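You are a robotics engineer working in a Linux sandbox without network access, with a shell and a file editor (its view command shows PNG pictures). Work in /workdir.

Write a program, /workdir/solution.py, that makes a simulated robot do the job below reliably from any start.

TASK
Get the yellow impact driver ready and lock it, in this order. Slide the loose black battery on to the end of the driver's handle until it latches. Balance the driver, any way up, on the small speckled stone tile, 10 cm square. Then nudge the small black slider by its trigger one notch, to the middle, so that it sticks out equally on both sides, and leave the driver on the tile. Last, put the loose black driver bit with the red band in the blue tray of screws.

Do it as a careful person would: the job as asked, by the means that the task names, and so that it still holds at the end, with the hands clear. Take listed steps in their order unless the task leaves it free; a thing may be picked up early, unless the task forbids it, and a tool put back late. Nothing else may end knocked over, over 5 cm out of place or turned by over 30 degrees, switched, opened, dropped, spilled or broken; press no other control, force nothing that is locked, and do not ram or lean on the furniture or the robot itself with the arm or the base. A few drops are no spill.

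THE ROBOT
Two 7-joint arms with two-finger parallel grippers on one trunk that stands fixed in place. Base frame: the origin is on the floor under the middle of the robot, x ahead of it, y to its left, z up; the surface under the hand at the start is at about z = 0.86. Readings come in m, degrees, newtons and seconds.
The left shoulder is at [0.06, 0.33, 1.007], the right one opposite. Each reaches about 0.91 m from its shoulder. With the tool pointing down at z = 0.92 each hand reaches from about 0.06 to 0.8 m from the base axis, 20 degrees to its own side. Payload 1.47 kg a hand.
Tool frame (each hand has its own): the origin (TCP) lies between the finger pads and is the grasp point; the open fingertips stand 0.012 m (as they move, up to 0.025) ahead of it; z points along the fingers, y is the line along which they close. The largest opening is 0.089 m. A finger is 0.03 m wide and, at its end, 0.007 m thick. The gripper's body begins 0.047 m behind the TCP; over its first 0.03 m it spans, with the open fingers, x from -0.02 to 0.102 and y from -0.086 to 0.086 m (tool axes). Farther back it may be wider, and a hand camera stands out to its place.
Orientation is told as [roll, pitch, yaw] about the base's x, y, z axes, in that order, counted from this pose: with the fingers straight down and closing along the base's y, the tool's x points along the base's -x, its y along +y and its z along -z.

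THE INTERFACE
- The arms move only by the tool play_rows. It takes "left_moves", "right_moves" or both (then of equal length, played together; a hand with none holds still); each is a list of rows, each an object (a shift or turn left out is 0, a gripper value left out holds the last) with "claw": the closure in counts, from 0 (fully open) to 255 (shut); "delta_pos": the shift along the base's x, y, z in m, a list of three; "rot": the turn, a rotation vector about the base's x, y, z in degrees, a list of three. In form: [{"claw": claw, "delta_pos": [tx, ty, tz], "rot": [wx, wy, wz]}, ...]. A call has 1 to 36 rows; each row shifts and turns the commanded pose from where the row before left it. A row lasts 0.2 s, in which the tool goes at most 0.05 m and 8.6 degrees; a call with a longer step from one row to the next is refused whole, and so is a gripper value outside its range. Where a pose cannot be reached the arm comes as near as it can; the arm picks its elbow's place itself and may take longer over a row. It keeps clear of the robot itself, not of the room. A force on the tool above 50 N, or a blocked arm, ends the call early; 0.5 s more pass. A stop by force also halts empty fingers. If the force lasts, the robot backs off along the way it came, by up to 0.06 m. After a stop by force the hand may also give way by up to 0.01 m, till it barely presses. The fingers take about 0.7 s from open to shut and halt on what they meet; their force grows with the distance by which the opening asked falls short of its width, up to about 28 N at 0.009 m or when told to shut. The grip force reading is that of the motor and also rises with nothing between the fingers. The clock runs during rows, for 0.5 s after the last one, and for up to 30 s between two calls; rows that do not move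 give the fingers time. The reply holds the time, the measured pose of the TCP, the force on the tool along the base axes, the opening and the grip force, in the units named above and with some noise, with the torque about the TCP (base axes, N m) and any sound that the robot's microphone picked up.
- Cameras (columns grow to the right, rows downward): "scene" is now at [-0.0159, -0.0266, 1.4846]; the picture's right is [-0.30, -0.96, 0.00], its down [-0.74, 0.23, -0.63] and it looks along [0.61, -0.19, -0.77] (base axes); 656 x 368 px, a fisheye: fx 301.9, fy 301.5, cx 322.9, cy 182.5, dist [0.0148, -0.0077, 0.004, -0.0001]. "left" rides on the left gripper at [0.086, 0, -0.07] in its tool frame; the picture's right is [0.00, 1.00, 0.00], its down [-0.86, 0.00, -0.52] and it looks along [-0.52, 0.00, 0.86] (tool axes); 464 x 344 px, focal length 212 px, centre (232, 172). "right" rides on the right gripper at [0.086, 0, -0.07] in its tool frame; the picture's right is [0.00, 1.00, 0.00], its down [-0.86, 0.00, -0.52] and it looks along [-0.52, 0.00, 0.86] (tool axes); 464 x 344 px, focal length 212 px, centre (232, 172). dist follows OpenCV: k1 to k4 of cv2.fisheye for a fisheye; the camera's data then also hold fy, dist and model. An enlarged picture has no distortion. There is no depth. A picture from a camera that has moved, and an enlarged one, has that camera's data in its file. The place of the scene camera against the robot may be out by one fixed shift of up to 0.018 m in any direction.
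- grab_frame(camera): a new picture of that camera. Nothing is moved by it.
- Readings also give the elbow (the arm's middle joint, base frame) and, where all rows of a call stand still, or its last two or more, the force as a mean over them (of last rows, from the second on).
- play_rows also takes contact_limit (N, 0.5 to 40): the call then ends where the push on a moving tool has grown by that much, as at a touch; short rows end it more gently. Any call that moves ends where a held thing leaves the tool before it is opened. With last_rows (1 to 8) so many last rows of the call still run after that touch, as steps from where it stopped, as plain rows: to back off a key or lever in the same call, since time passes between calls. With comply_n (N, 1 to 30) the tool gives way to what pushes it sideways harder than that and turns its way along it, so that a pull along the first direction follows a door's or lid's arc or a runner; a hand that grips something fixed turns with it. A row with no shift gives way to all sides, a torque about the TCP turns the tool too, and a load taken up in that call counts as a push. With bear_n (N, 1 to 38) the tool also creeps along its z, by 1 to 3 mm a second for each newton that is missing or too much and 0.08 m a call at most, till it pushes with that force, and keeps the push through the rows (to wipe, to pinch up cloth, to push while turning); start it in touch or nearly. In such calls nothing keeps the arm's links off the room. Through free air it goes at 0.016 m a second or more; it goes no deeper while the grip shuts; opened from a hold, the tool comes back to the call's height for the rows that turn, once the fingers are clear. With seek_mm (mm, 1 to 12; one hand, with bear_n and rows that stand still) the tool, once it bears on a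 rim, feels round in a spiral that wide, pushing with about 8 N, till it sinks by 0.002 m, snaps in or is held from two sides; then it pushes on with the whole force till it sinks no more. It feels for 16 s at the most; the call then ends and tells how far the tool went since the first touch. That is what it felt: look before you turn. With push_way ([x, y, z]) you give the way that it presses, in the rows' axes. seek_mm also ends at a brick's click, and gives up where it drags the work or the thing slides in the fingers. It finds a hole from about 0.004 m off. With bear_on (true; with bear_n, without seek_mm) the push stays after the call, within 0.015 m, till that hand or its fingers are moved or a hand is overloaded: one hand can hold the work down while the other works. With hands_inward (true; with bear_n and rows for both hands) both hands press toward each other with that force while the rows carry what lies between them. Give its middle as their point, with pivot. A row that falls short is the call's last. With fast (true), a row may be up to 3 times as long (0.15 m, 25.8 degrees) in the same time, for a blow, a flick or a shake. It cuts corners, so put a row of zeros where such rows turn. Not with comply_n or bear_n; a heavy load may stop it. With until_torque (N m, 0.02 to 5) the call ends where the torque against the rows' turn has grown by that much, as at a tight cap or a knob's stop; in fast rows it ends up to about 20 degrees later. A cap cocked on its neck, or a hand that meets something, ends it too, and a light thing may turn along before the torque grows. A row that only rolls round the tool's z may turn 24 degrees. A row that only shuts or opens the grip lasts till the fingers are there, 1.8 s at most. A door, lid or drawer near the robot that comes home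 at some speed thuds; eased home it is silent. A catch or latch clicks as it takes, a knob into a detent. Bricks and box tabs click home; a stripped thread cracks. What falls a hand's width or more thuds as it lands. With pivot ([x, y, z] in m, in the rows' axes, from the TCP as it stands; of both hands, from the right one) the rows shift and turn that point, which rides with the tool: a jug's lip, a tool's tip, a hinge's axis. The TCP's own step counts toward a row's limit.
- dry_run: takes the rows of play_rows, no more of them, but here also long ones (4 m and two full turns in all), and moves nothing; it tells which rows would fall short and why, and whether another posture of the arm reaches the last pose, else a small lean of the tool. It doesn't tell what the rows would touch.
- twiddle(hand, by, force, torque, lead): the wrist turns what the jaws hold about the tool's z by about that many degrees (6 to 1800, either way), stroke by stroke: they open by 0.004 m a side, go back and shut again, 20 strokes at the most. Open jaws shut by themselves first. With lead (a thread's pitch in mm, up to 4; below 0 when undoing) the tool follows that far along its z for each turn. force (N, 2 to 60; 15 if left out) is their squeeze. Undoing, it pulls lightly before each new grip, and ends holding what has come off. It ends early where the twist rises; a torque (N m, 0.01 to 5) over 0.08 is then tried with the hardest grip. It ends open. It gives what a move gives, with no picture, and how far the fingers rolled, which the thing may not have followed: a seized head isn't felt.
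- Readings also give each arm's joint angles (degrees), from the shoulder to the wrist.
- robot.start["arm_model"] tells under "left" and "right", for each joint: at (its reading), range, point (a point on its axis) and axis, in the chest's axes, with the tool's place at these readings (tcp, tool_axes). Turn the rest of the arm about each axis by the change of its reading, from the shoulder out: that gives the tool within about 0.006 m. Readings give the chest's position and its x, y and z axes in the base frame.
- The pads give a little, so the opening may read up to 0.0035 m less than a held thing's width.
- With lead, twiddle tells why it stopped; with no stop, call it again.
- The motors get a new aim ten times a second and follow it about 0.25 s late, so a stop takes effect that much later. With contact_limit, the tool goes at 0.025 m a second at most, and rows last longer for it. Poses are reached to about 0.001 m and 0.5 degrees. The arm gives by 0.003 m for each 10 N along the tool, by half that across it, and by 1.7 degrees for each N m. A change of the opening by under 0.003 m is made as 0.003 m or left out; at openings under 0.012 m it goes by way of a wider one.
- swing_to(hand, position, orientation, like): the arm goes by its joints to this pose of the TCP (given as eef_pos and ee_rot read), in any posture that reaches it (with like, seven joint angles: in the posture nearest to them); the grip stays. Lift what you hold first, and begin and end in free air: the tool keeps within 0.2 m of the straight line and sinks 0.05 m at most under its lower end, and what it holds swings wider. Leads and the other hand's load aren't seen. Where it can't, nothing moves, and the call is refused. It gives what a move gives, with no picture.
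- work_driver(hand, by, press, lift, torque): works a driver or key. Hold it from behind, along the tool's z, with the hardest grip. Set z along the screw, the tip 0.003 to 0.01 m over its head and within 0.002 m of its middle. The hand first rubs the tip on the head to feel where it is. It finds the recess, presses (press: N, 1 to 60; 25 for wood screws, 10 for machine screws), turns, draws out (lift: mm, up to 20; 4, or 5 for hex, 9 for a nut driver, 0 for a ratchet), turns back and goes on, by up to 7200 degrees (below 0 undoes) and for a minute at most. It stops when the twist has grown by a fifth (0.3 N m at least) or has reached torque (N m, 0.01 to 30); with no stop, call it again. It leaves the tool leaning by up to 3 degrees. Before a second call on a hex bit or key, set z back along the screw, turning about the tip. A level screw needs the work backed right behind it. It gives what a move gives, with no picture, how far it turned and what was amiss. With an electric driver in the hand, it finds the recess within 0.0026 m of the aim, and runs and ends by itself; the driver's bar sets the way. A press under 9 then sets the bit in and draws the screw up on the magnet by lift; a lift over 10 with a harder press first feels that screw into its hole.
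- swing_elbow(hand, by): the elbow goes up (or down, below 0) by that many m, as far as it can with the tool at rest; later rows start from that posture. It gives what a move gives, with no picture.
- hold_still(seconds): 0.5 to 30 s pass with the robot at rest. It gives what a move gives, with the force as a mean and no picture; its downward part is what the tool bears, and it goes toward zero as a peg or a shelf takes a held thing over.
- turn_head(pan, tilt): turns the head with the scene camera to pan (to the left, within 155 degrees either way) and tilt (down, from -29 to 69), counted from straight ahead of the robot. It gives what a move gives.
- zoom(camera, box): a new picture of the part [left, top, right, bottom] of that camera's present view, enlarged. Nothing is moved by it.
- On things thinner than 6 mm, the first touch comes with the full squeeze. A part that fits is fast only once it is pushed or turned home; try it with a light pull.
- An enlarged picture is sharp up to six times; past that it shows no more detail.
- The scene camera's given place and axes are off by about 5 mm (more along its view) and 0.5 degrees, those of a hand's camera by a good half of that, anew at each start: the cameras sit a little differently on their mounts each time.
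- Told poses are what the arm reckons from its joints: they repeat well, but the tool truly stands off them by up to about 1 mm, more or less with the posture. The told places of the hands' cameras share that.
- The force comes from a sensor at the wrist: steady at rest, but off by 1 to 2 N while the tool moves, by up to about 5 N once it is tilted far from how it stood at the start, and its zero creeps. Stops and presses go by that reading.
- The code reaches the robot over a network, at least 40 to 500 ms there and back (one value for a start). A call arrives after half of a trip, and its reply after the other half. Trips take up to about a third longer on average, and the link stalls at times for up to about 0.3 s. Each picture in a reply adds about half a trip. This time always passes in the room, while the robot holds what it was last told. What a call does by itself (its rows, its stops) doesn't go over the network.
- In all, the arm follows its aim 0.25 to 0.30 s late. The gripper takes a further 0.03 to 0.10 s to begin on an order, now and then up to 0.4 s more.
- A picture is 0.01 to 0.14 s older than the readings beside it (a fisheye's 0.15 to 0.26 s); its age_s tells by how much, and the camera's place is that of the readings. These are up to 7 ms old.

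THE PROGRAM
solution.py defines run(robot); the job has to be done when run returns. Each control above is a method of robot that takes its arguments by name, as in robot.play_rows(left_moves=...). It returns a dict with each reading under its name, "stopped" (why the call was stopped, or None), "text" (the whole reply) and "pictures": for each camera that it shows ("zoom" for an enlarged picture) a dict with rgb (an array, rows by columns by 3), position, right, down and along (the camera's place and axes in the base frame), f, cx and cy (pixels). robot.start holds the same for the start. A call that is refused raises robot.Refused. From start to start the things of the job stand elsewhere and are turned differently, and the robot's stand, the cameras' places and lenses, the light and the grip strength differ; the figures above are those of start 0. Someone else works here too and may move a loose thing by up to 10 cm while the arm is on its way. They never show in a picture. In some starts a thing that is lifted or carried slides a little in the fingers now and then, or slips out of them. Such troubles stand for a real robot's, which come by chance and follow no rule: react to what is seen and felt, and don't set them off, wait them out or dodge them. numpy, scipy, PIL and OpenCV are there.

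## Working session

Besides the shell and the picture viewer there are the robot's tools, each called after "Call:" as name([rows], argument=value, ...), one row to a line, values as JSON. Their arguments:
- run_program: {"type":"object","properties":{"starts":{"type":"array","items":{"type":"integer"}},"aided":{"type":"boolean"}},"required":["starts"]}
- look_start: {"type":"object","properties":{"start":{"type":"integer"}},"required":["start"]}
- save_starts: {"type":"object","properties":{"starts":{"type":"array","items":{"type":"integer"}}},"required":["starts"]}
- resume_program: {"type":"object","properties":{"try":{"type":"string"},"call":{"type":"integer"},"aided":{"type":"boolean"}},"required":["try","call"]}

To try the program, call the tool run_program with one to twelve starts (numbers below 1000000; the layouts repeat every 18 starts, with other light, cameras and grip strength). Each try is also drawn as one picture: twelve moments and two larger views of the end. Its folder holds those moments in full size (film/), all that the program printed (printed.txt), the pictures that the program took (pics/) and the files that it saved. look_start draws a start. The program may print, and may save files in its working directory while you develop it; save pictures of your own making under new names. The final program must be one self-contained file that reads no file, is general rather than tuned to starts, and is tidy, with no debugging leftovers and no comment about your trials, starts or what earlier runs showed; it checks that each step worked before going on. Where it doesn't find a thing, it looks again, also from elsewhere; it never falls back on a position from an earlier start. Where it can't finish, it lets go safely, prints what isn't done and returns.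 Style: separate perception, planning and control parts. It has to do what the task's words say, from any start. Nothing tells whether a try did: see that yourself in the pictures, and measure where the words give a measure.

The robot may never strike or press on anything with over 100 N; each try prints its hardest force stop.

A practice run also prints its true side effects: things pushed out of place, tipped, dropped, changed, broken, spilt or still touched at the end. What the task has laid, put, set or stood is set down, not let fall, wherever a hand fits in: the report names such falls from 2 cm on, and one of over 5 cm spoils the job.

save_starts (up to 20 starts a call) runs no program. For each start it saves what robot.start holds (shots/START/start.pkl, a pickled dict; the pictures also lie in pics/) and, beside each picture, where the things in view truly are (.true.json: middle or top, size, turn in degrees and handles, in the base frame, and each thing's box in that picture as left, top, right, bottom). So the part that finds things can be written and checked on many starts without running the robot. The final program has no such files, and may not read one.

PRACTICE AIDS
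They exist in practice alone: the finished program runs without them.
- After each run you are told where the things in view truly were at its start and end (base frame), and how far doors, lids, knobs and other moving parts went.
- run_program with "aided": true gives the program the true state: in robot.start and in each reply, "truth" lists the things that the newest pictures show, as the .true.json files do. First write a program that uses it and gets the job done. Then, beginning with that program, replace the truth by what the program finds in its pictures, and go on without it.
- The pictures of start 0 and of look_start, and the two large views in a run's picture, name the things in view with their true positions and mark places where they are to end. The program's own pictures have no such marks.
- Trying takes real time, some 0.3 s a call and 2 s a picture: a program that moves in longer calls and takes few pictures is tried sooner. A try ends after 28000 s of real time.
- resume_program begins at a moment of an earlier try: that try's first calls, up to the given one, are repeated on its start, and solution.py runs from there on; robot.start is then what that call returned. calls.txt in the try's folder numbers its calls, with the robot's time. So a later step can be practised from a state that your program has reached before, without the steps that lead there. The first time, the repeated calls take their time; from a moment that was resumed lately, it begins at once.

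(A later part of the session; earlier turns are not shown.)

```bash
cd /workdir && ls -la . src dev runs | head -100 && cat src/a_geometry.py
```

```text
.:
total 84
drwxr-xr-x  8 agent agent  4096 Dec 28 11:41 .
drwxr-xr-x 22 root  root   4096 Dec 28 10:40 ..
drwxr-xr-x  2 agent agent  4096 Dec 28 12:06 dev
drwxr-xr-x  2 agent agent  4096 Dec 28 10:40 pics
drwxr-xr-x 21 agent agent  4096 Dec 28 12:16 runs
drwxr-xr-x 20 agent agent  4096 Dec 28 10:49 shots
-rw-r--r--  1 agent agent 51277 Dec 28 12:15 solution.py
drwxr-xr-x  2 agent agent  4096 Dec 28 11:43 src
drwxr-xr-x  3 agent agent  4096 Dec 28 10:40 start0

dev:
total 10272
drwxr-xr-x 2 agent agent    4096 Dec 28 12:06 .
drwxr-xr-x 8 agent agent    4096 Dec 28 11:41 ..
-rwxr-xr-x 1 agent agent     410 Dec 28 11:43 build.sh
-rw-r--r-- 1 agent agent    1879 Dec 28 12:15 exp1.py
-rw-r--r-- 1 agent agent    1061 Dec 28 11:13 exp_tol.py
-rw-r--r-- 1 agent agent    1151 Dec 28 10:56 kin.py
-rw-r--r-- 1 agent agent    4538 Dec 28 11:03 lib0.py
-rw-r--r-- 1 agent agent 2368965 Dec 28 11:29 m1.png
-rw-r--r-- 1 agent agent 2361930 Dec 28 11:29 m2.png
-rw-r--r-- 1 agent agent 2406479 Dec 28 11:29 m3.png
-rw-r--r-- 1 agent agent     350 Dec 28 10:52 mont.py
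-rw-r--r-- 1 agent agent    1302 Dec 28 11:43 plan_test.py
-rw-r--r-- 1 agent agent    1000 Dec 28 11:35 rect.py
-rw-r--r-- 1 agent agent     522 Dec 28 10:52 summ.py
-rw-r--r-- 1 agent agent  977010 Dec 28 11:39 t.png
-rw-r--r-- 1 agent agent    1091 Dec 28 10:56 t1.py
-rw-r--r-- 1 agent agent 2336450 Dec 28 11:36 t2.png
-rw-r--r-- 1 agent agent     650 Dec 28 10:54 tile.py

runs:
total 84
drwxr-xr-x 21 agent agent 4096 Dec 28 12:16 .
drwxr-xr-x  8 agent agent 4096 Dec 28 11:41 ..
drwxr-xr-x  4 agent agent 4096 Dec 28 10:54 002_start0
drwxr-xr-x  4 agent agent 4096 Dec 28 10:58 003_start0
drwxr-xr-x  4 agent agent 4096 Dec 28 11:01 004_start0
drwxr-xr-x  4 agent agent 4096 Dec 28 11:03 005_start0
drwxr-xr-x  4 agent agent 4096 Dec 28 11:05 006_start0
drwxr-xr-x  4 agent agent 4096 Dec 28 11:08 007_start0
drwxr-xr-x  4 agent agent 4096 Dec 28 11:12 008_start0
drwxr-xr-x  4 agent agent 4096 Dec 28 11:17 009_start0
drwxr-xr-x  4 agent agent 4096 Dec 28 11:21 010_start0
drwxr-xr-x  4 agent agent 4096 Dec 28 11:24 011_start0
drwxr-xr-x  4 agent agent 4096 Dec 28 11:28 012_start0
drwxr-xr-x  4 agent agent 4096 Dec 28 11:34 013_start0
drwxr-xr-x  4 agent agent 4096 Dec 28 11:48 014_start5
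drwxr-xr-x  4 agent agent 4096 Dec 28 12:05 015_start5
drwxr-xr-x  4 agent agent 4096 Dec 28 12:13 016_start5
drwxr-xr-x  4 agent agent 4096 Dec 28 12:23 017_start13
drwxr-xr-x  4 agent agent 4096 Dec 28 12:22 017_start5
drwxr-xr-x  4 agent agent 4096 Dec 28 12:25 017_start6
drwxr-xr-x  4 agent agent 4096 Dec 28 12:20 017_start7

src:
total 68
drwxr-xr-x 2 agent agent  4096 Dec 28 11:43 .
drwxr-xr-x 8 agent agent  4096 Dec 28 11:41 ..
-rw-r--r-- 1 agent agent  6655 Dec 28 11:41 a_geometry.py
-rw-r--r-- 1 agent agent  3691 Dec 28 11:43 c_stub.py
-rw-r--r-- 1 agent agent 16825 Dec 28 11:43 d_planning.py
-rw-r--r-- 1 agent agent  4783 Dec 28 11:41 e_control.py
-rw-r--r-- 1 agent agent 15524 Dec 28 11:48 f_job.py
-rw-r--r-- 1 agent agent  1920 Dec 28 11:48 z_dev.py
"""Fit the impact driver's battery, stand the driver on the tile, lock it, and put the loose bit away.

The file has five parts: geometry and shapes, perception, planning, control, and the job itself.
Lengths are in metres, angles in degrees and forces in newtons.
"""
from collections import namedtuple
from itertools import product

import cv2
import numpy as np
from scipy.spatial.transform import Rotation

# ======================================================================================================================
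# Geometry and shapes
# ======================================================================================================================

TABLE_Z = 0.86
UP = np.array([0.0, 0.0, 1.0])
TOOL_AT_ZERO = np.diag([-1.0, 1.0, -1.0])


class Setback(Exception):
    """A step did not turn out as it should."""


def wrap(angle):
    return (angle + 180.0) % 360.0 - 180.0


def bearing(vector):
    return float(np.degrees(np.arctan2(vector[1], vector[0])))


def turn(axis, angle):
    """The matrix that turns by an angle about the x, y or z axis."""
    c, s = np.cos(np.radians(angle)), np.sin(np.radians(angle))
    return np.array({"x": [[1, 0, 0], [0, c, -s], [0, s, c]],
                     "y": [[c, 0, s], [0, 1, 0], [-s, 0, c]],
                     "z": [[c, -s, 0], [s, c, 0], [0, 0, 1]]}[axis], float)


def rotation_vector(matrix):
    return Rotation.from_matrix(matrix).as_rotvec(degrees=True)


class Pose:
    """A place and three axes. Called with points in its own frame, it gives them in the outer frame."""

    def __init__(self, p=(0, 0, 0), R=np.eye(3)):
        self.p = np.array(p, float)
        self.R = np.array(R, float)

    def __call__(self, points):
        return self.p + np.asarray(points, float) @ self.R.T

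    def __mul__(self, other):
        return Pose(self(other.p), self.R @ other.R)

    def inverse(self):
        return Pose(-self.p @ self.R, self.R.T)

    def moved(self, shift):
        return Pose(self.p + shift, self.R)

    def raised(self, height):
        return self.moved(height * UP)

    def at_height(self, z):
        return self.raised(z - self.p[2])

    def backed(self, distance):
        """Drawn back along its own z."""
        return self.moved(-distance * self.R[:, 2])

    @property
    def yaw(self):
        return bearing(self.R[:, 0])


def upright(x, y, z, yaw):
    return Pose((x, y, z), turn("z", yaw))


def tool_pose(point, heading, lean):
    """A hand that points down with its camera toward the heading, then leans its wrist that way."""
    return Pose(point, turn("z", heading) @ turn("y", lean) @ turn("x", 180))


def apart(a, b):
    return float(np.linalg.norm(a.p[:2] - b.p[:2]))


# A thing is a list of convex parts, each of one colour. Its frame lies at its underside, with x toward its front.
Part = namedtuple("Part", "colour corners")
Shape = namedtuple("Shape", "name parts")


def oblong(back, front, half_width, z, y=0.0):
    return [(x, y + side * half_width, z) for x in (back, front) for side in (-1, 1)]


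def disc(x, radius, z, y=0.0):
    angles = np.linspace(0, 2 * np.pi, 16, endpoint=False)
    return [(x, y + radius * np.cos(a), z + radius * np.sin(a)) for a in angles]


def part(colour, *sections):
    return Part(colour, np.array([corner for section in sections for corner in section], float))


def block(colour, back, front, half_width, bottom, top, y=0.0):
    return part(colour, oblong(back, front, half_width, bottom, y), oblong(back, front, half_width, top, y))


def placed(parts, pose):
    return [Part(colour, pose(corners)) for colour, corners in parts]


# The driver stands on its head. Its frame lies under the middle of the seated battery, with x toward the nose.
HEAD_AXIS_Z = 0.031
FOOT_TOP_Z = 0.176
SLIDER_MIDDLE = np.array([0.0005, 0.0, 0.058])
SLIDER_HALF_LENGTH = 0.024
BATTERY_SEAT = Pose((0, 0, FOOT_TOP_Z))
BATTERY_WIDTH, BATTERY_WEIGHT, DRIVER_WEIGHT = 0.074, 4.0, 10.0
FOOT_WIDTH, HANDLE_DEPTH, BIT_THICKNESS = 0.058, 0.051, 0.0065
TILE_HEIGHT = 0.02
TRAY_FLOOR_Z = 0.004


def head_piece(colour, *rings):
    return part(colour, *(disc(x, radius, HEAD_AXIS_Z) for x, radius in rings))


DRIVER = Shape("driver", [
    head_piece("black", (-0.066, 0.020), (-0.062, 0.027), (-0.049, 0.0305)),
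    head_piece("yellow", (-0.049, 0.0305), (0.011, 0.0305)),
    head_piece("black", (0.011, 0.0305), (0.027, 0.0305)),
    head_piece("yellow", (0.027, 0.0305), (0.042, 0.026)),
    head_piece("steel", (0.042, 0.025), (0.064, 0.012)),
    head_piece("black", (0.064, 0.0095), (0.083, 0.0095)),
    head_piece("steel", (0.083, 0.003), (0.124, 0.002)),
    part("black", oblong(-0.025, 0.014, 0.008, 0.058), oblong(-0.017, 0.006, 0.016, 0.058),
         oblong(-0.036, 0.004, 0.008, 0.148), oblong(-0.026, -0.004, 0.016, 0.148), oblong(-0.03, 0.014, 0.008, 0.1)),
    *(part("yellow", oblong(-0.015, 0.004, 0.0005, 0.058, y), oblong(-0.024, -0.004, 0.0005, 0.148, y))
      for y in (-0.017, 0.017)),
    block("black", 0.013, 0.029, 0.008, 0.066, 0.093),
    block("black", -0.007, 0.008, SLIDER_HALF_LENGTH, 0.054, 0.062),
    part("yellow", oblong(-0.043, 0.015, 0.022, 0.147), oblong(-0.049, 0.040, 0.028, 0.159),
         oblong(-0.053, 0.050, 0.029, 0.171), oblong(-0.035, 0.033, 0.029, FOOT_TOP_Z)),
    block("steel", -0.043, -0.021, 0.0005, 0.149, 0.171, y=-0.031),
])
BATTERY = Shape("battery", [
    block("black", -0.052, 0.053, 0.033, 0.0, 0.016),
    part("black", oblong(-0.057, 0.057, 0.037, 0.017), oblong(-0.057, 0.057, 0.037, 0.042),
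         oblong(-0.054, 0.054, 0.034, 0.046)),
    block("yellow", -0.058, -0.057, 0.034, 0.022, 0.029),
    *(block("yellow", -0.054, 0.008, 0.0005, 0.022, 0.029, y) for y in (-0.0372, 0.0372)),
    part("red", disc(0.056, 0.008, 0.013), disc(0.061, 0.008, 0.013)),
])
FITTED = Shape("driver", DRIVER.parts + placed(BATTERY.parts, BATTERY_SEAT))
TILE = Shape("tile", [block("stone", -0.05, 0.05, 0.05, 0.0, TILE_HEIGHT)])
BIT = Shape("bit", [block("black", -0.04, -0.007, 0.003, 0.0, BIT_THICKNESS),
                    block("red", -0.007, 0.007, 0.0035, 0.0, BIT_THICKNESS),
                    block("black", 0.007, 0.04, 0.003, 0.0, BIT_THICKNESS)])
TRAY = Shape("tray", [block("blue", -0.09, 0.09, 0.065, 0.0, TRAY_FLOOR_Z),
                      *(block("blue", x - 0.002, x + 0.002, 0.065, 0.0, 0.035) for x in (-0.088, 0.088)),
                      *(block("blue", -0.09, 0.09, 0.002, 0.0, 0.035, y) for y in (-0.063, 0.063))])

FULL_OPENING = 0.089
FINGER_HALF_WIDTH = 0.015


def finger_reach(opening):
    """How far the fingertips stand ahead of the TCP."""
    return 0.025 - 0.013 * (opening / FULL_OPENING) ** 3
```

```bash
cd /workdir && cat src/d_planning.py
```

```text
# ======================================================================================================================
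# Planning
# ======================================================================================================================

# Hand poses in the frames of the things.
BATTERY_GRIP = tool_pose((0, 0, 0.030), 0, 20)
TOP_GRIP = BATTERY_SEAT * BATTERY_GRIP
WATCH_GRIP = TOP_GRIP.moved((0.022, 0, 0))
HANDLE_GRIP = tool_pose((-0.0115, 0, 0.116), 90, 70)
HANDLE_APPROACH = HANDLE_GRIP.backed(0.09).raised(0.02)
FOOT_VIEW = TOP_GRIP.moved((-0.025, 0, 0.02))
SLIDE_RUN_UP = 0.04
HOVER = 0.075
CARRY_LIFT = 0.042
BIT_OPENING = 0.03
HOME = {"left": tool_pose((0.33, 0.21, 1.22), 190, 0), "right": tool_pose((0.33, -0.25, 1.22), 170, 0)}


class Arm:
    """The kinematics of one arm."""

    def __init__(self, start, side):
        model = start["arm_model"][side]
        chest = Pose(start["chest position"], np.array(start["chest axes"]).T)
        self.readings = np.array(model["at"], float)
        self.limits = np.array(model["range"], float) + (4, -4)
        self.points = chest(model["point"])
        self.axes = np.array(model["axis"], float) @ chest.R.T
        self.axes /= np.linalg.norm(self.axes, axis=1, keepdims=True)
        self.tool = chest * Pose(model["tcp"], np.array(model["tool_axes"]).T)

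    def forward(self, joints):
        """The tool's pose, and a point and the direction of each joint's axis."""
        turns = Rotation.from_rotvec(self.axes * (joints - self.readings)[:, None], degrees=True).as_matrix()
        link, points, axes = Pose(), [], []
        for point, axis, R in zip(self.points, self.axes, turns):
            points.append(link(point))
            axes.append(link.R @ axis)
            link = link * Pose(point - R @ point, R)
        return link * self.tool, np.array(points), np.array(axes)

    def solve(self, goal, joints, any_roll=False):
        """Joint angles near the given ones that reach the goal, or None. With any_roll the last may go round."""
        joints = np.array(joints, float)
        for _ in range(40):
            tool, points, axes = self.forward(joints)
            error = np.r_[goal.p - tool.p, 0.3 * np.radians(rotation_vector(goal.R @ tool.R.T))]
            if np.linalg.norm(error) < 0.001:
                in_range = self.limits[6, 0] <= joints[6] <= self.limits[6, 1]
                span = np.linalg.norm(points[4] - points[0])
                return joints if in_range and span < 0.643 else None
            jacobian = np.vstack([np.cross(axes, tool.p - points).T, 0.3 * axes.T])
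            step = np.degrees(jacobian.T @ np.linalg.solve(jacobian @ jacobian.T + 2e-4 * np.eye(6), error))
            joints += step * min(1.0, 25 / np.abs(step).max())
            joints[:6] = np.clip(joints[:6], *self.limits[:6].T)
            if any_roll:
                joints[6] = wrap(joints[6])
        return None

    def follow(self, poses, joints):
        """The joint angles along a row of poses, or None where one is out of reach."""
        postures = []
        for pose in poses:
            joints = self.solve(pose, joints)
            if joints is None:
                return None
            postures.append(joints)
        return postures

    def posture(self, goal):
        """Joint angles with the elbow up that reach the goal, or None."""
        seed = self.readings.copy()
        seed[0] += wrap(bearing(goal.p - self.points[0]) - bearing(self.tool.p - self.points[0])) * self.axes[0, 2]
        spin = rotation_vector(self.forward(seed)[0].R.T @ goal.R)[2]
        seed[6] = wrap(seed[6] + spin * np.sign(self.axes[6] @ self.tool.R[:, 2]))
        return self.solve(goal, seed, any_roll=True)

    def balls(self, joints):
        """Balls (x, y, z, radius) that cover the forearm and the wrist."""
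        tool, points, _ = self.forward(joints)
        line = np.vstack([np.linspace(points[3], points[4], 7), np.linspace(points[4], tool((0, 0, -0.247)), 3)])
        return np.column_stack([line, [0.065] * 6 + [0.05] * 4])


def hand_balls(opening, load=()):
    """Balls (x, y, z, radius) in the tool's frame that cover the hand and the parts that it carries."""
    tip, half = finger_reach(opening), opening / 2
    balls = [(x, side * (half + 0.005), tip - back, 0.006)
             for side in (-1, 1) for x in (-0.01, 0, 0.01) for back in (0.006, 0.016, 0.027, 0.04)]
    balls += [(0, side * y, tip - back, 0.013)
              for side in (-1, 1) for y, back in ((half + 0.014, 0.05), (0.55 * half + 0.049, 0.075))]
    balls += [(0, side * y, z, radius) for side in (-1, 0, 1)
              for y, z, radius in ((0.03, -0.07, 0.028), (0.024, -0.1, 0.033), (0.018, -0.135, 0.038))]
    balls += [(0, 0, z, 0.045) for z in (-0.17, -0.21, -0.25)]
    balls += [(0.092, 0, -0.08, 0.02), (0.062, 0, -0.107, 0.012), (-0.04, 0, -0.1, 0.025)]
    balls += [(*corner, 0) for piece in load for corner in piece.corners]
    return np.array(balls)


def carried(balls, pose):
    return np.column_stack([pose(balls[:, :3]), balls[:, 3]])


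class Room:
    """What a hand has to keep clear of: things, each part taken as a box, and the balls of the other hand."""

    def __init__(self, things, other_hand=None):
        self.other_hand = other_hand
        self.things = [(pose.inverse(), np.array([piece.corners.min(0) for piece in shape.parts]),
                        np.array([piece.corners.max(0) for piece in shape.parts])) for shape, pose in things]

    def clearance(self, balls):
        least = 1.0
        if self.other_hand is not None:
            gaps = np.linalg.norm(balls[:, None, :3] - self.other_hand[:, :3], axis=2)
            least = (gaps - balls[:, 3:] - self.other_hand[:, 3]).min()
        for into_thing, low, high in self.things:
            points = into_thing(balls[:, :3])[:, None]
            outside = np.maximum(np.maximum(low - points, points - high), 0)
            least = min(least, (np.linalg.norm(outside, axis=2) - balls[:, 3:]).min())
        return least

    def leeway(self, arm, balls, poses):
        """The least clearance of hand and arm at these poses; below zero where one is out of reach."""
        least = min(self.clearance(carried(balls, pose)) for pose in poses)
        first = arm.posture(poses[0]) if least > 0 else None
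        postures = None if first is None else arm.follow(poses, first)
        if postures is None:
            return -1.0
        return min(least, *(self.clearance(arm.balls(joints)) for joints in postures))


class Path:
    """Straight legs through points, along which the hand swivels about the vertical and changes its lean."""

    def __init__(self, start, goal, vias=(), long_way=False):
        self.start = start
        self.swivel = wrap(bearing(goal.R[:, 1]) - bearing(start.R[:, 1]))
        if long_way:
            self.swivel -= np.copysign(360.0, self.swivel)
        self.tilt = rotation_vector(turn("z", -self.swivel) @ goal.R @ start.R.T)
        self.points = np.array([start.p, *vias, goal.p])
        legs = np.diff(self.points, axis=0)
        self.lengths = np.linalg.norm(legs, axis=1)
        # The hand turns on the legs that go across, and keeps its bearing on those that go up or down.
        across = np.linalg.norm(legs[:, :2], axis=1) + 1e-6
        self.shares = np.r_[0, np.cumsum(across) / across.sum()]

    def poses(self, step, twist, ease=False):
        """Poses along the path, at most so far apart; with ease each leg starts and ends slowly."""
        poses, angle = [], np.hypot(self.swivel, np.linalg.norm(self.tilt))
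        for leg, length in enumerate(self.lengths):
            first, last = self.shares[leg:leg + 2]
            count = int(np.ceil((1.5 if ease else 1) * max(length / step, angle * (last - first) / twist, 0.01)))
            for s in np.arange(1, count + 1) / count:
                s = s * s * (3 - 2 * s) if ease else s
                share = first + s * (last - first)
                tilt = Rotation.from_rotvec(share * self.tilt, degrees=True).as_matrix()
                poses.append(Pose(self.points[leg] + s * (self.points[leg + 1] - self.points[leg]),
                                  turn("z", share * self.swivel) @ tilt @ self.start.R))
        return poses


def detours(start, goal):
    """Lists of points to go by, the shortest and lowest first."""
    options = [(0.0, [])]
    lowest = max(start[2], goal[2])
    ring = [None] + [np.array(xy) for xy in product(np.arange(0.2, 0.63, 0.07), np.arange(-0.35, 0.43, 0.07))]
    for z in [lowest] + [z for z in (0.98, 1.06, 1.15, 1.22) if z > lowest + 0.01]:
        for xy in ring:
            points = [np.r_[start[:2], z]] + ([] if xy is None else [np.r_[xy, z]]) + [np.r_[goal[:2], z]]
            length = np.linalg.norm(np.diff([start, *points, goal], axis=0), axis=1).sum()
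            vias = [point for point in points if min(np.linalg.norm(point - end) for end in (start, goal)) > 0.002]
            options.append((length + 0.03 * (xy is not None) + 0.5 * (z - lowest), vias))
    return [vias for _, vias in sorted(options, key=lambda option: option[0])]


def routes(arm, joints, start, goal, balls, room, margin=0.03):
    """Paths to the goal that stay in reach and clear of the room, the best first."""
    margin = min(margin, *(room.clearance(carried(balls, pose)) - 0.003 for pose in (start, goal)))
    margin = max(margin, 0.002)
    roll = arm.posture(goal)
    plain = Path(start, goal)
    ways = [False, True]
    if roll is not None:
        swung = wrap(bearing(goal.p - arm.points[0]) - bearing(start.p - arm.points[0]))
        ways = [abs(joints[6] - (plain.swivel - swung) - roll[6]) > 180]
    tried = 0
    for vias, long_way in product(detours(start.p, goal.p), ways):
        path = Path(start, goal, vias, long_way)
        poses = path.poses(0.02, 10)
        if room.clearance(np.vstack([carried(balls, pose) for pose in poses])) < margin:
            continue
        postures = arm.follow(poses, joints)
        if postures is not None and room.clearance(np.vstack([arm.balls(q) for q in postures])) > min(margin, 0.01):
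            yield path
        tried += 1
        if tried > 40:
            return


def fitting_leeway(arms, driver, battery, others):
    """The least clearance that the hands have for fitting the battery to a driver that stands here."""
    if abs(wrap(driver.yaw - 180)) > 30 or not (0.34 < driver.p[0] < 0.5 and -0.18 < driver.p[1] < 0.02):
        return -1.0
    hand, grip = hand_balls(FULL_OPENING), battery * BATTERY_GRIP
    holding = carried(hand_balls(HANDLE_DEPTH), driver * HANDLE_GRIP)
    to_handle = [driver * HANDLE_APPROACH, driver * HANDLE_GRIP.backed(0.04), driver * HANDLE_GRIP]
    to_battery = [grip.raised(height) for height in (HOVER, 0.04, 0.02, 0)]
    to_foot = [driver * FOOT_VIEW, driver * TOP_GRIP.moved((-0.015, 0, 0))]
    return min(Room([(BATTERY, battery), *others]).leeway(arms["right"], hand, to_handle),
               Room([(DRIVER, driver)], holding).leeway(arms["left"], hand, to_battery),
               Room([]).leeway(arms["left"], hand, to_foot))


def fitting_site(arms, battery, others, is_bare):
    """A free place on the table where the driver can stand for fitting, or None."""
    corners = np.vstack([piece.corners for piece in DRIVER.parts])
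    body = np.column_stack([corners, np.zeros(len(corners))])
    ground = np.array([(x, y, 0) for x in np.arange(-0.07, 0.125, 0.01) for y in np.arange(-0.035, 0.04, 0.01)]
                      + [(x, y, 0) for x in np.arange(-0.03, 0.02, 0.01) for y in np.arange(0.04, 0.13, 0.01)])
    room, rated = Room([(BATTERY, battery), *others]), []
    for x, y, yaw in product(np.arange(0.37, 0.48, 0.02), np.arange(-0.16, 0.01, 0.02), (180, 165, 195)):
        site = upright(x, y, TABLE_Z, yaw)
        rating = (min(room.clearance(carried(body, site)), 0.03) + 0.2 * is_bare(site(ground)).mean()
                  - 0.05 * np.hypot(x - 0.43, y + 0.09) - 0.0002 * abs(yaw - 180))
        rated.append((rating, site))
    best = None
    for rating, site in sorted(rated, key=lambda item: -item[0])[:40]:
        leeway = min(fitting_leeway(arms, site, battery, others), room.clearance(carried(body, site)))
        if leeway > 0.006 and (best is None or rating + min(leeway, 0.02) > best[0]):
            best = (rating + min(leeway, 0.02), site)


def foot_grip(arms, driver, site, room):
    """A hand and its grip on the driver's foot, in the driver's frame, to carry it to the site."""
    hand = hand_balls(FULL_OPENING)
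    for lean, side, heading in product((0, -15, 15, -30, 30), ("right", "left"), (180, 0)):
        grip = tool_pose((-0.002, 0, 0.172), heading, lean)
        ends = [[(place * grip).raised(height) for height in (HOVER, 0)] for place in (driver, site)]
        if all(room.leeway(arms[side], hand, poses) > 0.01 for poses in ends):
            rolls = [arms[side].posture(poses[0])[6] for poses in ends]
            if abs(rolls[0] - rolls[1]) < 200:
                return side, grip
    raise Setback("no hand can move the driver")


def slider_touch(side, stand_off):
    """The shut fingers' pose, in the driver's frame, with their upper edge that far from the slider's middle."""
    pose = tool_pose(SLIDER_MIDDLE + (0, side * stand_off, 0.002), 90 * side, 50)
    return pose * Pose((FINGER_HALF_WIDTH, 0, -finger_reach(0)))


def bit_grips():
    """Grips on the bit, in its frame, with the fingertips' lowest corner on the table under its middle."""
    for lean, heading in product((0, 15, -15, 30, -30), (0, 180)):
        corner = Pose((-np.sign(lean) * 0.008, 0, -finger_reach(0)))
        grip = tool_pose((0, 0, 0), heading, lean) * corner
        yield grip.raised(0.007 * abs(np.sin(np.radians(lean)))), abs(lean)


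def bit_places(tray, is_free):
    """Places for the bit on the tray's floor with their ratings, those that are clear of the screws first."""
    ground = np.array([(x, y, 0) for x in np.arange(-0.042, 0.043, 0.006) for y in np.arange(-0.016, 0.017, 0.004)])
    places = []
    for x, y in product(np.arange(-0.03, 0.031, 0.015), np.arange(-0.036, 0.037, 0.006)):
        place = tray * Pose((x, y, TRAY_FLOOR_Z))
        places.append((is_free(place(ground)).mean() - 0.5 * abs(x) - 1.0 * abs(y), place))
    return sorted(places, key=lambda item: -item[0])


def bit_place(arm, grip, places, room):
    """The first of the places that this grip can serve, with its rating; None if there is none."""
    hand = hand_balls(0.016)
    for rating, place in places[:25]:
        for pose in (place, place * upright(0, 0, 0, 180)):
            if room.leeway(arm, hand, [(pose * grip).raised(height) for height in (0.06, 0.03, 0.012)]) > 0.006:
                return rating, pose
    return None


def bit_plan(arms, bit, places, room):
    """The best way to move the bit, as (rating, hand, grip, place), or None."""
    hand, best = hand_balls(BIT_OPENING), None
    for (grip, lean), side in product(bit_grips(), ("left", "right")):
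        bonus = -0.0003 * lean - 0.002 * (side == "right")
        if best is not None and best[0] >= 0.03 + bonus + 0.02 * places[0][0]:
            continue
        leeway = room.leeway(arms[side], hand, [(bit * grip).raised(height) for height in (HOVER, 0.04, 0)])
        found = bit_place(arms[side], grip, places, room) if leeway > 0.003 else None
        if found is not None:
            rating = min(leeway, 0.03) + bonus + 0.02 * found[0]
            if best is None or rating > best[0]:
                best = (rating, side, grip, found[1])
    return best


def stand_on_tile(arms, tile, side, tray, bit):
    """The driver's pose on the tile that turns that side to the right hand and leaves most room for the bit."""
    places = bit_places(tray, lambda points: np.ones(len(points)))
    around, best = Room([(TRAY, tray)]), None
    for yaw in (-30, -15, -45, 0, -60, 15):
        driver = upright(*tile.p[:2], TABLE_Z + TILE_HEIGHT, yaw + 180 * (side > 0))
        driver = driver.moved(driver.R @ (0.003, 0, 0))
        pushing = [driver * slider_touch(side, 0.07).raised(0.03), driver * slider_touch(side, 0.02)]
        holding = [(driver * WATCH_GRIP).raised(0.05), driver * WATCH_GRIP, driver * TOP_GRIP]
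        leeway = min(around.leeway(arms["right"], hand_balls(0), pushing),
                     around.leeway(arms["left"], hand_balls(FULL_OPENING), holding))
        if leeway < 0:
            continue
        plan = bit and bit_plan(arms, bit, places, Room([(FITTED, driver), (TILE, tile), (TRAY, tray)]))
        rating = min(leeway, 0.02) + (plan[0] if plan else 0) - 0.0001 * abs(yaw + 30)
        if best is None or rating > best[0]:
            best = (rating, driver)
    if best is None:
        raise Setback("the tile is out of reach")
    return best[1]
```

```bash
cd /workdir && cat src/e_control.py src/f_job.py
```

```text
# ======================================================================================================================
# Control
# ======================================================================================================================

MOST_ROWS = 36


def claw_for(opening):
    return int(np.clip(round(255 * (1 - opening / FULL_OPENING)), 0, 255))


class Hand:
    """Moves one arm and keeps its latest readings."""

    def __init__(self, robot, side, readings):
        self.robot, self.side, self.readings = robot, side, readings
        self.arm = Arm(robot.start, side)
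        self.load = []
        self.empty_force = np.zeros(3)

    def read(self, name):
        return np.array(self.readings[f"{self.side}_{name}"], float)

    @property
    def pose(self):
        turned = Rotation.from_euler("xyz", self.read("ee_rot"), degrees=True).as_matrix()
        return Pose(self.read("eef_pos"), turned @ TOOL_AT_ZERO)

    @property
    def opening(self):
        return float(self.read("width"))

    def force(self):
        """The force on the tool at rest, beyond what it read when it was last tared."""
        self.readings.update(self.robot.hold_still(seconds=0.5))
        return self.read("mean force") - self.empty_force

    def tare(self):
        self.empty_force = self.empty_force + self.force()

    def play(self, rows, touch=None):
        """Plays rows. With touch they end at that force, and the reply tells whether they did."""
        options = {} if touch is None else {"contact_limit": touch}
        for first in range(0, len(rows), MOST_ROWS):
            reply = self.robot.play_rows(**{f"{self.side}_moves": rows[first:first + MOST_ROWS]}, **options)
            self.readings.update(reply)
            if reply["stopped"]:
                if touch is None or "as much as was asked" not in reply["stopped"]:
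                    raise Setback(f"the {self.side} hand was {reply['stopped']}")
                break
        return reply

    def rows_through(self, poses):
        return [{"delta_pos": (b.p - a.p).tolist(), "rot": rotation_vector(b.R @ a.R.T).tolist()}
                for a, b in zip([self.pose] + poses, poses)]

    def follow(self, path, goal, touch=None):
        gentle = bool(self.load)
        poses = path.poses(0.03, 8, ease=True) if gentle else path.poses(0.04, 8)
        if self.play(self.rows_through(poses), touch)["stopped"]:
            raise Setback(f"the {self.side} hand met something on its way")
        if np.linalg.norm(self.pose.p - goal.p) > 0.006:
            raise Setback(f"the {self.side} hand fell short")

    def move(self, goal, touch=None):
        """Goes straight to the goal."""
        self.follow(Path(self.pose, goal), goal, touch)

    def travel(self, goal, room):
        """Goes to the goal by a way that is in reach and clear of the room."""
        balls = hand_balls(self.opening, self.load)
        for path in routes(self.arm, self.read("joint angles"), self.pose, goal, balls, room):
            rows = self.rows_through(path.poses(0.08, 25))
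            if len(rows) <= MOST_ROWS:
                if "would fall short" not in self.robot.dry_run(**{f"{self.side}_moves": rows})["text"]:
                    return self.follow(path, goal)
        raise Setback(f"the {self.side} hand has no free way")

    def shift(self, vector, step=0.01, touch=None):
        """Shifts the commanded pose, so that a press across the way is kept."""
        count = int(np.ceil(np.linalg.norm(vector) / step - 1e-6)) or 1
        return self.play([{"delta_pos": (np.asarray(vector) / count).tolist()}] * count, touch)

    def lower_to_touch(self, depth, force=3.0):
        """Goes down slowly, by depth at most; tells whether it touched."""
        return bool(self.shift(-depth * UP, step=0.0015, touch=force)["stopped"])

    def set_opening(self, opening):
        self.play([{"claw": claw_for(opening)}])

    def grip(self, width, slack=0.005):
        """Shuts the fingers and checks that they hold something of that width."""
        self.set_opening(0)
        if abs(self.opening - width) > slack:
            raise Setback(f"the {self.side} hand did not get its grip")

    def unload(self):
        """Lets what lies under the held thing take its weight, without pressing on it."""
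        for _ in range(10):
            push = self.force()[2]
            if abs(push) < 1.5:
                return
            self.shift(np.clip(0.0003 * push, -0.0012, 0.0012) * UP)

    def release(self, opening=FULL_OPENING):
        """Opens a little first, so that the thing settles between the fingers."""
        self.load = []
        self.set_opening(min(opening, self.opening + 0.007))
        if opening > self.opening + 0.004:
            self.set_opening(opening)


# ======================================================================================================================
# The job
# ======================================================================================================================

SLIDER_TOLERANCE = 0.0007
MOST_SETBACKS = 10


class Job:
    def __init__(self, robot):
        readings = dict(robot.start)
        self.robot = robot
        self.left, self.right = Hand(robot, "left", readings), Hand(robot, "right", readings)
        self.hands = {"left": self.left, "right": self.right}
        self.arms = {side: hand.arm for side, hand in self.hands.items()}
        self.eyes = Eyes(robot)
        self.at = {}
        self.way_back = {}
        self.slider_side = None
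        self.latched = self.balanced = self.locked = self.stowed = False

    # ------------------------------------------------------------------------------------------------ what is where

    @property
    def driver_shape(self):
        return FITTED if self.latched else DRIVER

    def things(self, *without):
        shapes = (self.driver_shape, BATTERY, TILE, TRAY, BIT)
        return [(shape, self.at[shape.name]) for shape in shapes if shape.name in self.at and shape.name not in without]

    def room(self, hand, *without):
        other = self.right if hand is self.left else self.left
        return Room(self.things("bit", *without), carried(hand_balls(other.opening), other.pose))

    def go_home(self):
        for hand in (self.right, self.left):
            if np.linalg.norm(hand.pose.p - HOME[hand.side].p) > 0.01:
                hand.travel(HOME[hand.side], self.room(hand))

    def survey(self):
        self.go_home()
        self.at = {}
        for shape in (self.driver_shape, BATTERY, TILE, TRAY, BIT):
            if not (shape is BATTERY and self.latched):
                self.at[shape.name] = self.eyes.find(shape)

    def approach(self, hand, shape, hover):
        """Brings the hand to a pose in the thing's frame, looking again there until the thing is where it was seen."""
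        for _ in range(4):
            expected = self.at[shape.name]
            hand.travel(expected * hover, self.room(hand))
            seen = self.eyes.look(hand.side, shape, expected)
            if seen is None:
                raise Setback(f"the {shape.name} is not where it was")
            self.at[shape.name] = seen
            if apart(seen, expected) < 0.006 and abs(wrap(seen.yaw - expected.yaw)) < 6:
                return seen
        raise Setback(f"the {shape.name} does not stay in one place")

    # ------------------------------------------------------------------------------------------ taking and setting down

    def take(self, hand, shape, grip, width):
        """Goes straight to the grip and shuts the hand on the thing."""
        goal = self.at[shape.name] * grip
        hand.move(goal, touch=5)
        hand.tare()
        hand.grip(width)
        hand.load = placed(shape.parts, grip.inverse())
        self.way_back[hand.side] = goal

    def lift(self, hand, height, weight):
        hand.move(hand.pose.raised(height))
        if abs(hand.force()[2] + weight) > 0.3 * weight + 1:
            raise Setback(f"the {hand.side} hand does not bear the weight it should")

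    def set_down(self, hand, goal, opening=FULL_OPENING):
        """Lowers what the hand holds until it rests, and lets go."""
        hand.move(goal.raised(0.012), touch=5) if hand.pose.p[2] > goal.p[2] + 0.03 else None
        if not hand.lower_to_touch(hand.pose.p[2] - goal.p[2] + 0.008):
            raise Setback("nothing lies under what is to be set down")
        hand.unload()
        hand.release(opening)

    def let_go(self):
        """Puts back what the hands carry, opens them and draws them back."""
        for hand in (self.left, self.right):
            holds = hand.read("grasp_force") > 5 and hand.opening > 0.002
            if hand.load and holds:
                goal = self.way_back[hand.side]
                if apart(hand.pose, goal) > 0.01:
                    hand.travel(goal.raised(CARRY_LIFT), self.room(hand, self.carried_name(hand)))
                self.set_down(hand, goal)
            elif holds:
                hand.release()
            hand.load = []
            if hand.pose.p[2] < 1.17:
                low = hand.pose.R[2, 2] > -0.8
                hand.move(hand.pose.backed(0.07).raised(0.02) if low else hand.pose.raised(0.06))

    def carried_name(self, hand):
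        return next(shape.name for shape in (FITTED, DRIVER, BATTERY, BIT) if len(shape.parts) == len(hand.load))

    # ------------------------------------------------------------------------------------------------- the battery

    def move_driver(self):
        """Carries the driver by its foot to where both hands can work on it."""
        others = self.things("driver", "battery")
        site = fitting_site(self.arms, self.at["battery"], others, self.eyes.bare_table(self.at["driver"]))
        if site is None:
            raise Setback("there is no room to fit the battery")
        side, grip = foot_grip(self.arms, self.at["driver"], site, Room(self.things("driver", "bit")))
        hand = self.hands[side]
        hand.set_opening(FULL_OPENING)
        self.approach(hand, DRIVER, grip.raised(HOVER))
        self.take(hand, DRIVER, grip, FOOT_WIDTH)
        self.lift(hand, CARRY_LIFT, DRIVER_WEIGHT)
        hand.travel((site * grip).raised(CARRY_LIFT), self.room(hand, "driver"))
        self.set_down(hand, site * grip)
        self.at["driver"] = site
        hand.move(hand.pose.raised(0.05))

    def hold_handle(self):
        self.right.set_opening(FULL_OPENING)
        driver = self.approach(self.right, DRIVER, HANDLE_APPROACH)
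        if fitting_leeway(self.arms, driver, self.at["battery"], self.things("driver", "battery", "bit")) < 0:
            raise Setback("the driver no longer stands where the battery can be fitted")
        self.right.move(driver * HANDLE_GRIP.backed(0.05))
        self.right.move(driver * HANDLE_GRIP, touch=4)
        self.right.grip(HANDLE_DEPTH)

    def fetch_battery(self):
        self.left.set_opening(FULL_OPENING)
        battery = self.approach(self.left, BATTERY, BATTERY_GRIP.raised(HOVER))
        self.take(self.left, BATTERY, BATTERY_GRIP, BATTERY_WIDTH)
        self.lift(self.left, 0.025, BATTERY_WEIGHT)
        away = (battery.p - self.at["driver"].p) * (1, 1, 0)
        self.left.move(self.left.pose.moved(0.04 * away / np.linalg.norm(away)).raised(0.02))
        self.left.travel(self.at["driver"] * FOOT_VIEW, self.room(self.left, "battery"))

    def slide_battery(self, sideways):
        """Rests the battery on the front of the foot and slides it to the rear; tells whether it then holds."""
        hand, driver = self.left, self.at["driver"]
        rear = -driver.R[:, 0]
        start = driver * TOP_GRIP.moved((SLIDE_RUN_UP, sideways, 0.012))
        hand.move(start)
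        hand.move(start)
        if not hand.lower_to_touch(0.022):
            raise Setback("the battery did not come to rest on the foot")
        hand.shift(-0.001 * UP)
        friction = hand.shift((SLIDE_RUN_UP - 0.01) * rear)["left_contact_force"] @ -rear
        while (hand.pose.p - driver.p) @ rear < 0.012:
            reply = hand.shift(0.002 * rear)
            if "heard" in reply["text"] or reply["left_contact_force"] @ -rear > friction + 5:
                break
        return self.battery_holds()

    def battery_holds(self):
        """Tries the latch with a light pull upward."""
        hand, seat_z = self.left, self.left.pose.p[2]
        while hand.pose.p[2] < seat_z + 0.005:
            hand.shift(0.0012 * UP)
            if hand.force()[2] < -BATTERY_WEIGHT - 3:
                hand.unload()
                return True
        return False

    def fit_battery(self):
        others = self.things("driver", "battery", "bit")
        if fitting_leeway(self.arms, self.at["driver"], self.at["battery"], others) < 0.004:
            self.move_driver()
            self.survey()
            return
        self.hold_handle()
        self.fetch_battery()
        for sideways in (0, 0, 0.002, -0.002, 0.004, -0.004):
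            self.left.move(self.at["driver"] * FOOT_VIEW)
            self.at["driver"] = self.eyes.look_at_foot(self.at["driver"], self.left.pose) or self.at["driver"]
            if self.slide_battery(sideways):
                break
            self.left.move(self.left.pose.raised(0.015))
        else:
            raise Setback("the battery does not latch")
        self.latched = True
        del self.at["battery"]
        self.left.release()
        self.left.move(self.at["driver"] * WATCH_GRIP)
        self.slider_side = np.sign(self.eyes.slider_offset(self.at["driver"]) or -1)
        self.take(self.left, FITTED, TOP_GRIP, BATTERY_WIDTH)
        self.right.release()
        self.right.move(self.at["driver"] * HANDLE_APPROACH)
        self.right.move(self.right.pose.backed(0.03).raised(0.08))
        print("The battery is latched.")

    # ---------------------------------------------------------------------------------------------------- the tile

    def balance_driver(self):
        hand = self.left
        if not hand.load:
            hand.set_opening(FULL_OPENING)
            self.approach(hand, FITTED, WATCH_GRIP.moved((0.03, 0, 0.055)))
            hand.move(self.at["driver"] * TOP_GRIP.raised(0.05))
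            self.take(hand, FITTED, TOP_GRIP, BATTERY_WIDTH)
        stand = stand_on_tile(self.arms, self.at["tile"], self.slider_side, self.at["tray"], self.at.get("bit"))
        self.lift(hand, TABLE_Z + CARRY_LIFT - self.at["driver"].p[2], DRIVER_WEIGHT + BATTERY_WEIGHT)
        for _ in range(4):
            hand.travel(stand.at_height(TABLE_Z + CARRY_LIFT) * TOP_GRIP, self.room(hand, "driver"))
            expected = self.at["tile"]
            tile = self.eyes.look("left", TILE, expected, [(FITTED, hand.pose * TOP_GRIP.inverse())])
            self.at["tile"] = tile = tile or self.eyes.find(TILE)
            if apart(tile, expected) < 0.008:
                break
            stand = stand_on_tile(self.arms, tile, self.slider_side, self.at["tray"], self.at.get("bit"))
        self.set_down(hand, stand * TOP_GRIP)
        self.at["driver"] = stand
        hand.move(stand * WATCH_GRIP)
        seen = self.eyes.look("left", FITTED, stand)
        if seen is None or apart(seen, self.at["tile"]) > 0.025:
            raise Setback("the driver does not stand on the tile")
        self.at["driver"] = seen
        self.balanced = True
        print("The driver stands on the tile.")

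    # -------------------------------------------------------------------------------------------------- the slider

    def steady_driver(self):
        hand = self.left
        if np.linalg.norm(hand.pose.p - (self.at["driver"] * WATCH_GRIP).p) > 0.015:
            hand.set_opening(FULL_OPENING)
            self.approach(hand, FITTED, WATCH_GRIP.moved((0.03, 0, 0.055)))
            hand.move(self.at["driver"] * WATCH_GRIP.raised(0.05))
        hand.move(self.at["driver"] * WATCH_GRIP, touch=4)
        hand.grip(BATTERY_WIDTH)

    def nudge_slider(self, offset):
        """Pushes the end that sticks out more, in small steps, while the left camera watches the other end."""
        hand, driver, side = self.right, self.at["driver"], np.sign(offset)
        clear = driver * slider_touch(side, 0.07).raised(0.03)
        hand.set_opening(0)
        hand.travel(clear, self.room(hand))
        hand.move(driver * slider_touch(side, 0.05))
        hand.move(driver * slider_touch(side, SLIDER_HALF_LENGTH + abs(offset) + 0.004), touch=4)
        hand.tare()
        inward = -side * driver.R[:, 1]
        while abs(driver.inverse()(hand.pose.p)[1]) > abs(slider_touch(side, SLIDER_HALF_LENGTH - 0.005).p[1]):
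            left_to_go = side * self.eyes.slider_offset(driver, hidden_side=side)
            if left_to_go < 0.0003 or hand.force() @ -inward > 25:
                break
            hand.shift(np.clip(0.5 * left_to_go, 0.0004, 0.0012) * inward)
        hand.move(driver * slider_touch(side, 0.05))
        hand.move(clear)

    def centre_slider(self):
        self.steady_driver()
        for _ in range(4):
            offset = self.eyes.slider_offset(self.at["driver"])
            if offset is None:
                raise Setback("the slider cannot be seen")
            if abs(offset) < SLIDER_TOLERANCE:
                break
            if np.sign(offset) != self.slider_side:
                self.slider_side, self.balanced = np.sign(offset), False
                raise Setback("the slider sticks out on the far side")
            self.nudge_slider(offset)
        else:
            raise Setback("the slider does not come to the middle")
        self.left.release()
        self.left.move(self.left.pose.raised(0.06))
        self.locked = True
        print(f"The slider is {1000 * abs(offset):.1f} mm from the middle.")
        self.survey()

    # ----------------------------------------------------------------------------------------------------- the bit

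    def stow_bit(self):
        places = bit_places(self.at["tray"], self.eyes.free_floor(self.at["tray"]))
        plan = bit_plan(self.arms, self.at["bit"], places, Room(self.things("bit")))
        if plan is None:
            raise Setback("no hand can get at the bit")
        _, side, grip, place = plan
        hand = self.hands[side]
        hand.set_opening(BIT_OPENING)
        bit = self.approach(hand, BIT, grip.raised(HOVER))
        hand.move((bit * grip).raised(0.01))
        if not hand.lower_to_touch(0.018):
            raise Setback("the fingers did not find the table")
        hand.shift(0.0015 * UP)
        hand.tare()
        hand.grip(BIT_THICKNESS, slack=0.004)
        hand.load = placed(BIT.parts, grip.inverse())
        self.way_back[side] = hand.pose
        hand.move(hand.pose.raised(0.06))
        hand.travel((place * grip).raised(0.06), self.room(hand))
        tray = self.eyes.look(side, TRAY, self.at["tray"])
        self.set_down(hand, place * grip, opening=0.016)
        hand.move(hand.pose.raised(0.07))
        self.survey()
        inside = self.at["tray"].inverse()(self.at["bit"].p)
        self.stowed = abs(inside[0]) < 0.085 and abs(inside[1]) < 0.06
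        if self.stowed:
            print("The bit lies in the tray.")

    # ------------------------------------------------------------------------------------------------ the whole job

    def open_steps(self):
        steps = ((self.latched, self.fit_battery, "fitting the battery"),
                 (self.balanced, self.balance_driver, "balancing the driver on the tile"),
                 (self.locked, self.centre_slider, "centring the slider"),
                 (self.stowed, self.stow_bit, "putting the bit in the tray"))
        return [(step, name) for done, step, name in steps if not done]

    def run(self):
        self.robot.turn_head(pan=0, tilt=54)
        for _ in range(MOST_SETBACKS):
            try:
                self.let_go()
                self.survey()
                for _ in range(8):
                    if not self.open_steps():
                        return
                    self.open_steps()[0][0]()
            except (Setback, self.robot.Refused) as trouble:
                print(f"Setback: {trouble}.")
                self.trouble(trouble)
        print("Not done:", "; ".join(name for _, name in self.open_steps()))


def run(robot):
    Job(robot).run()
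```

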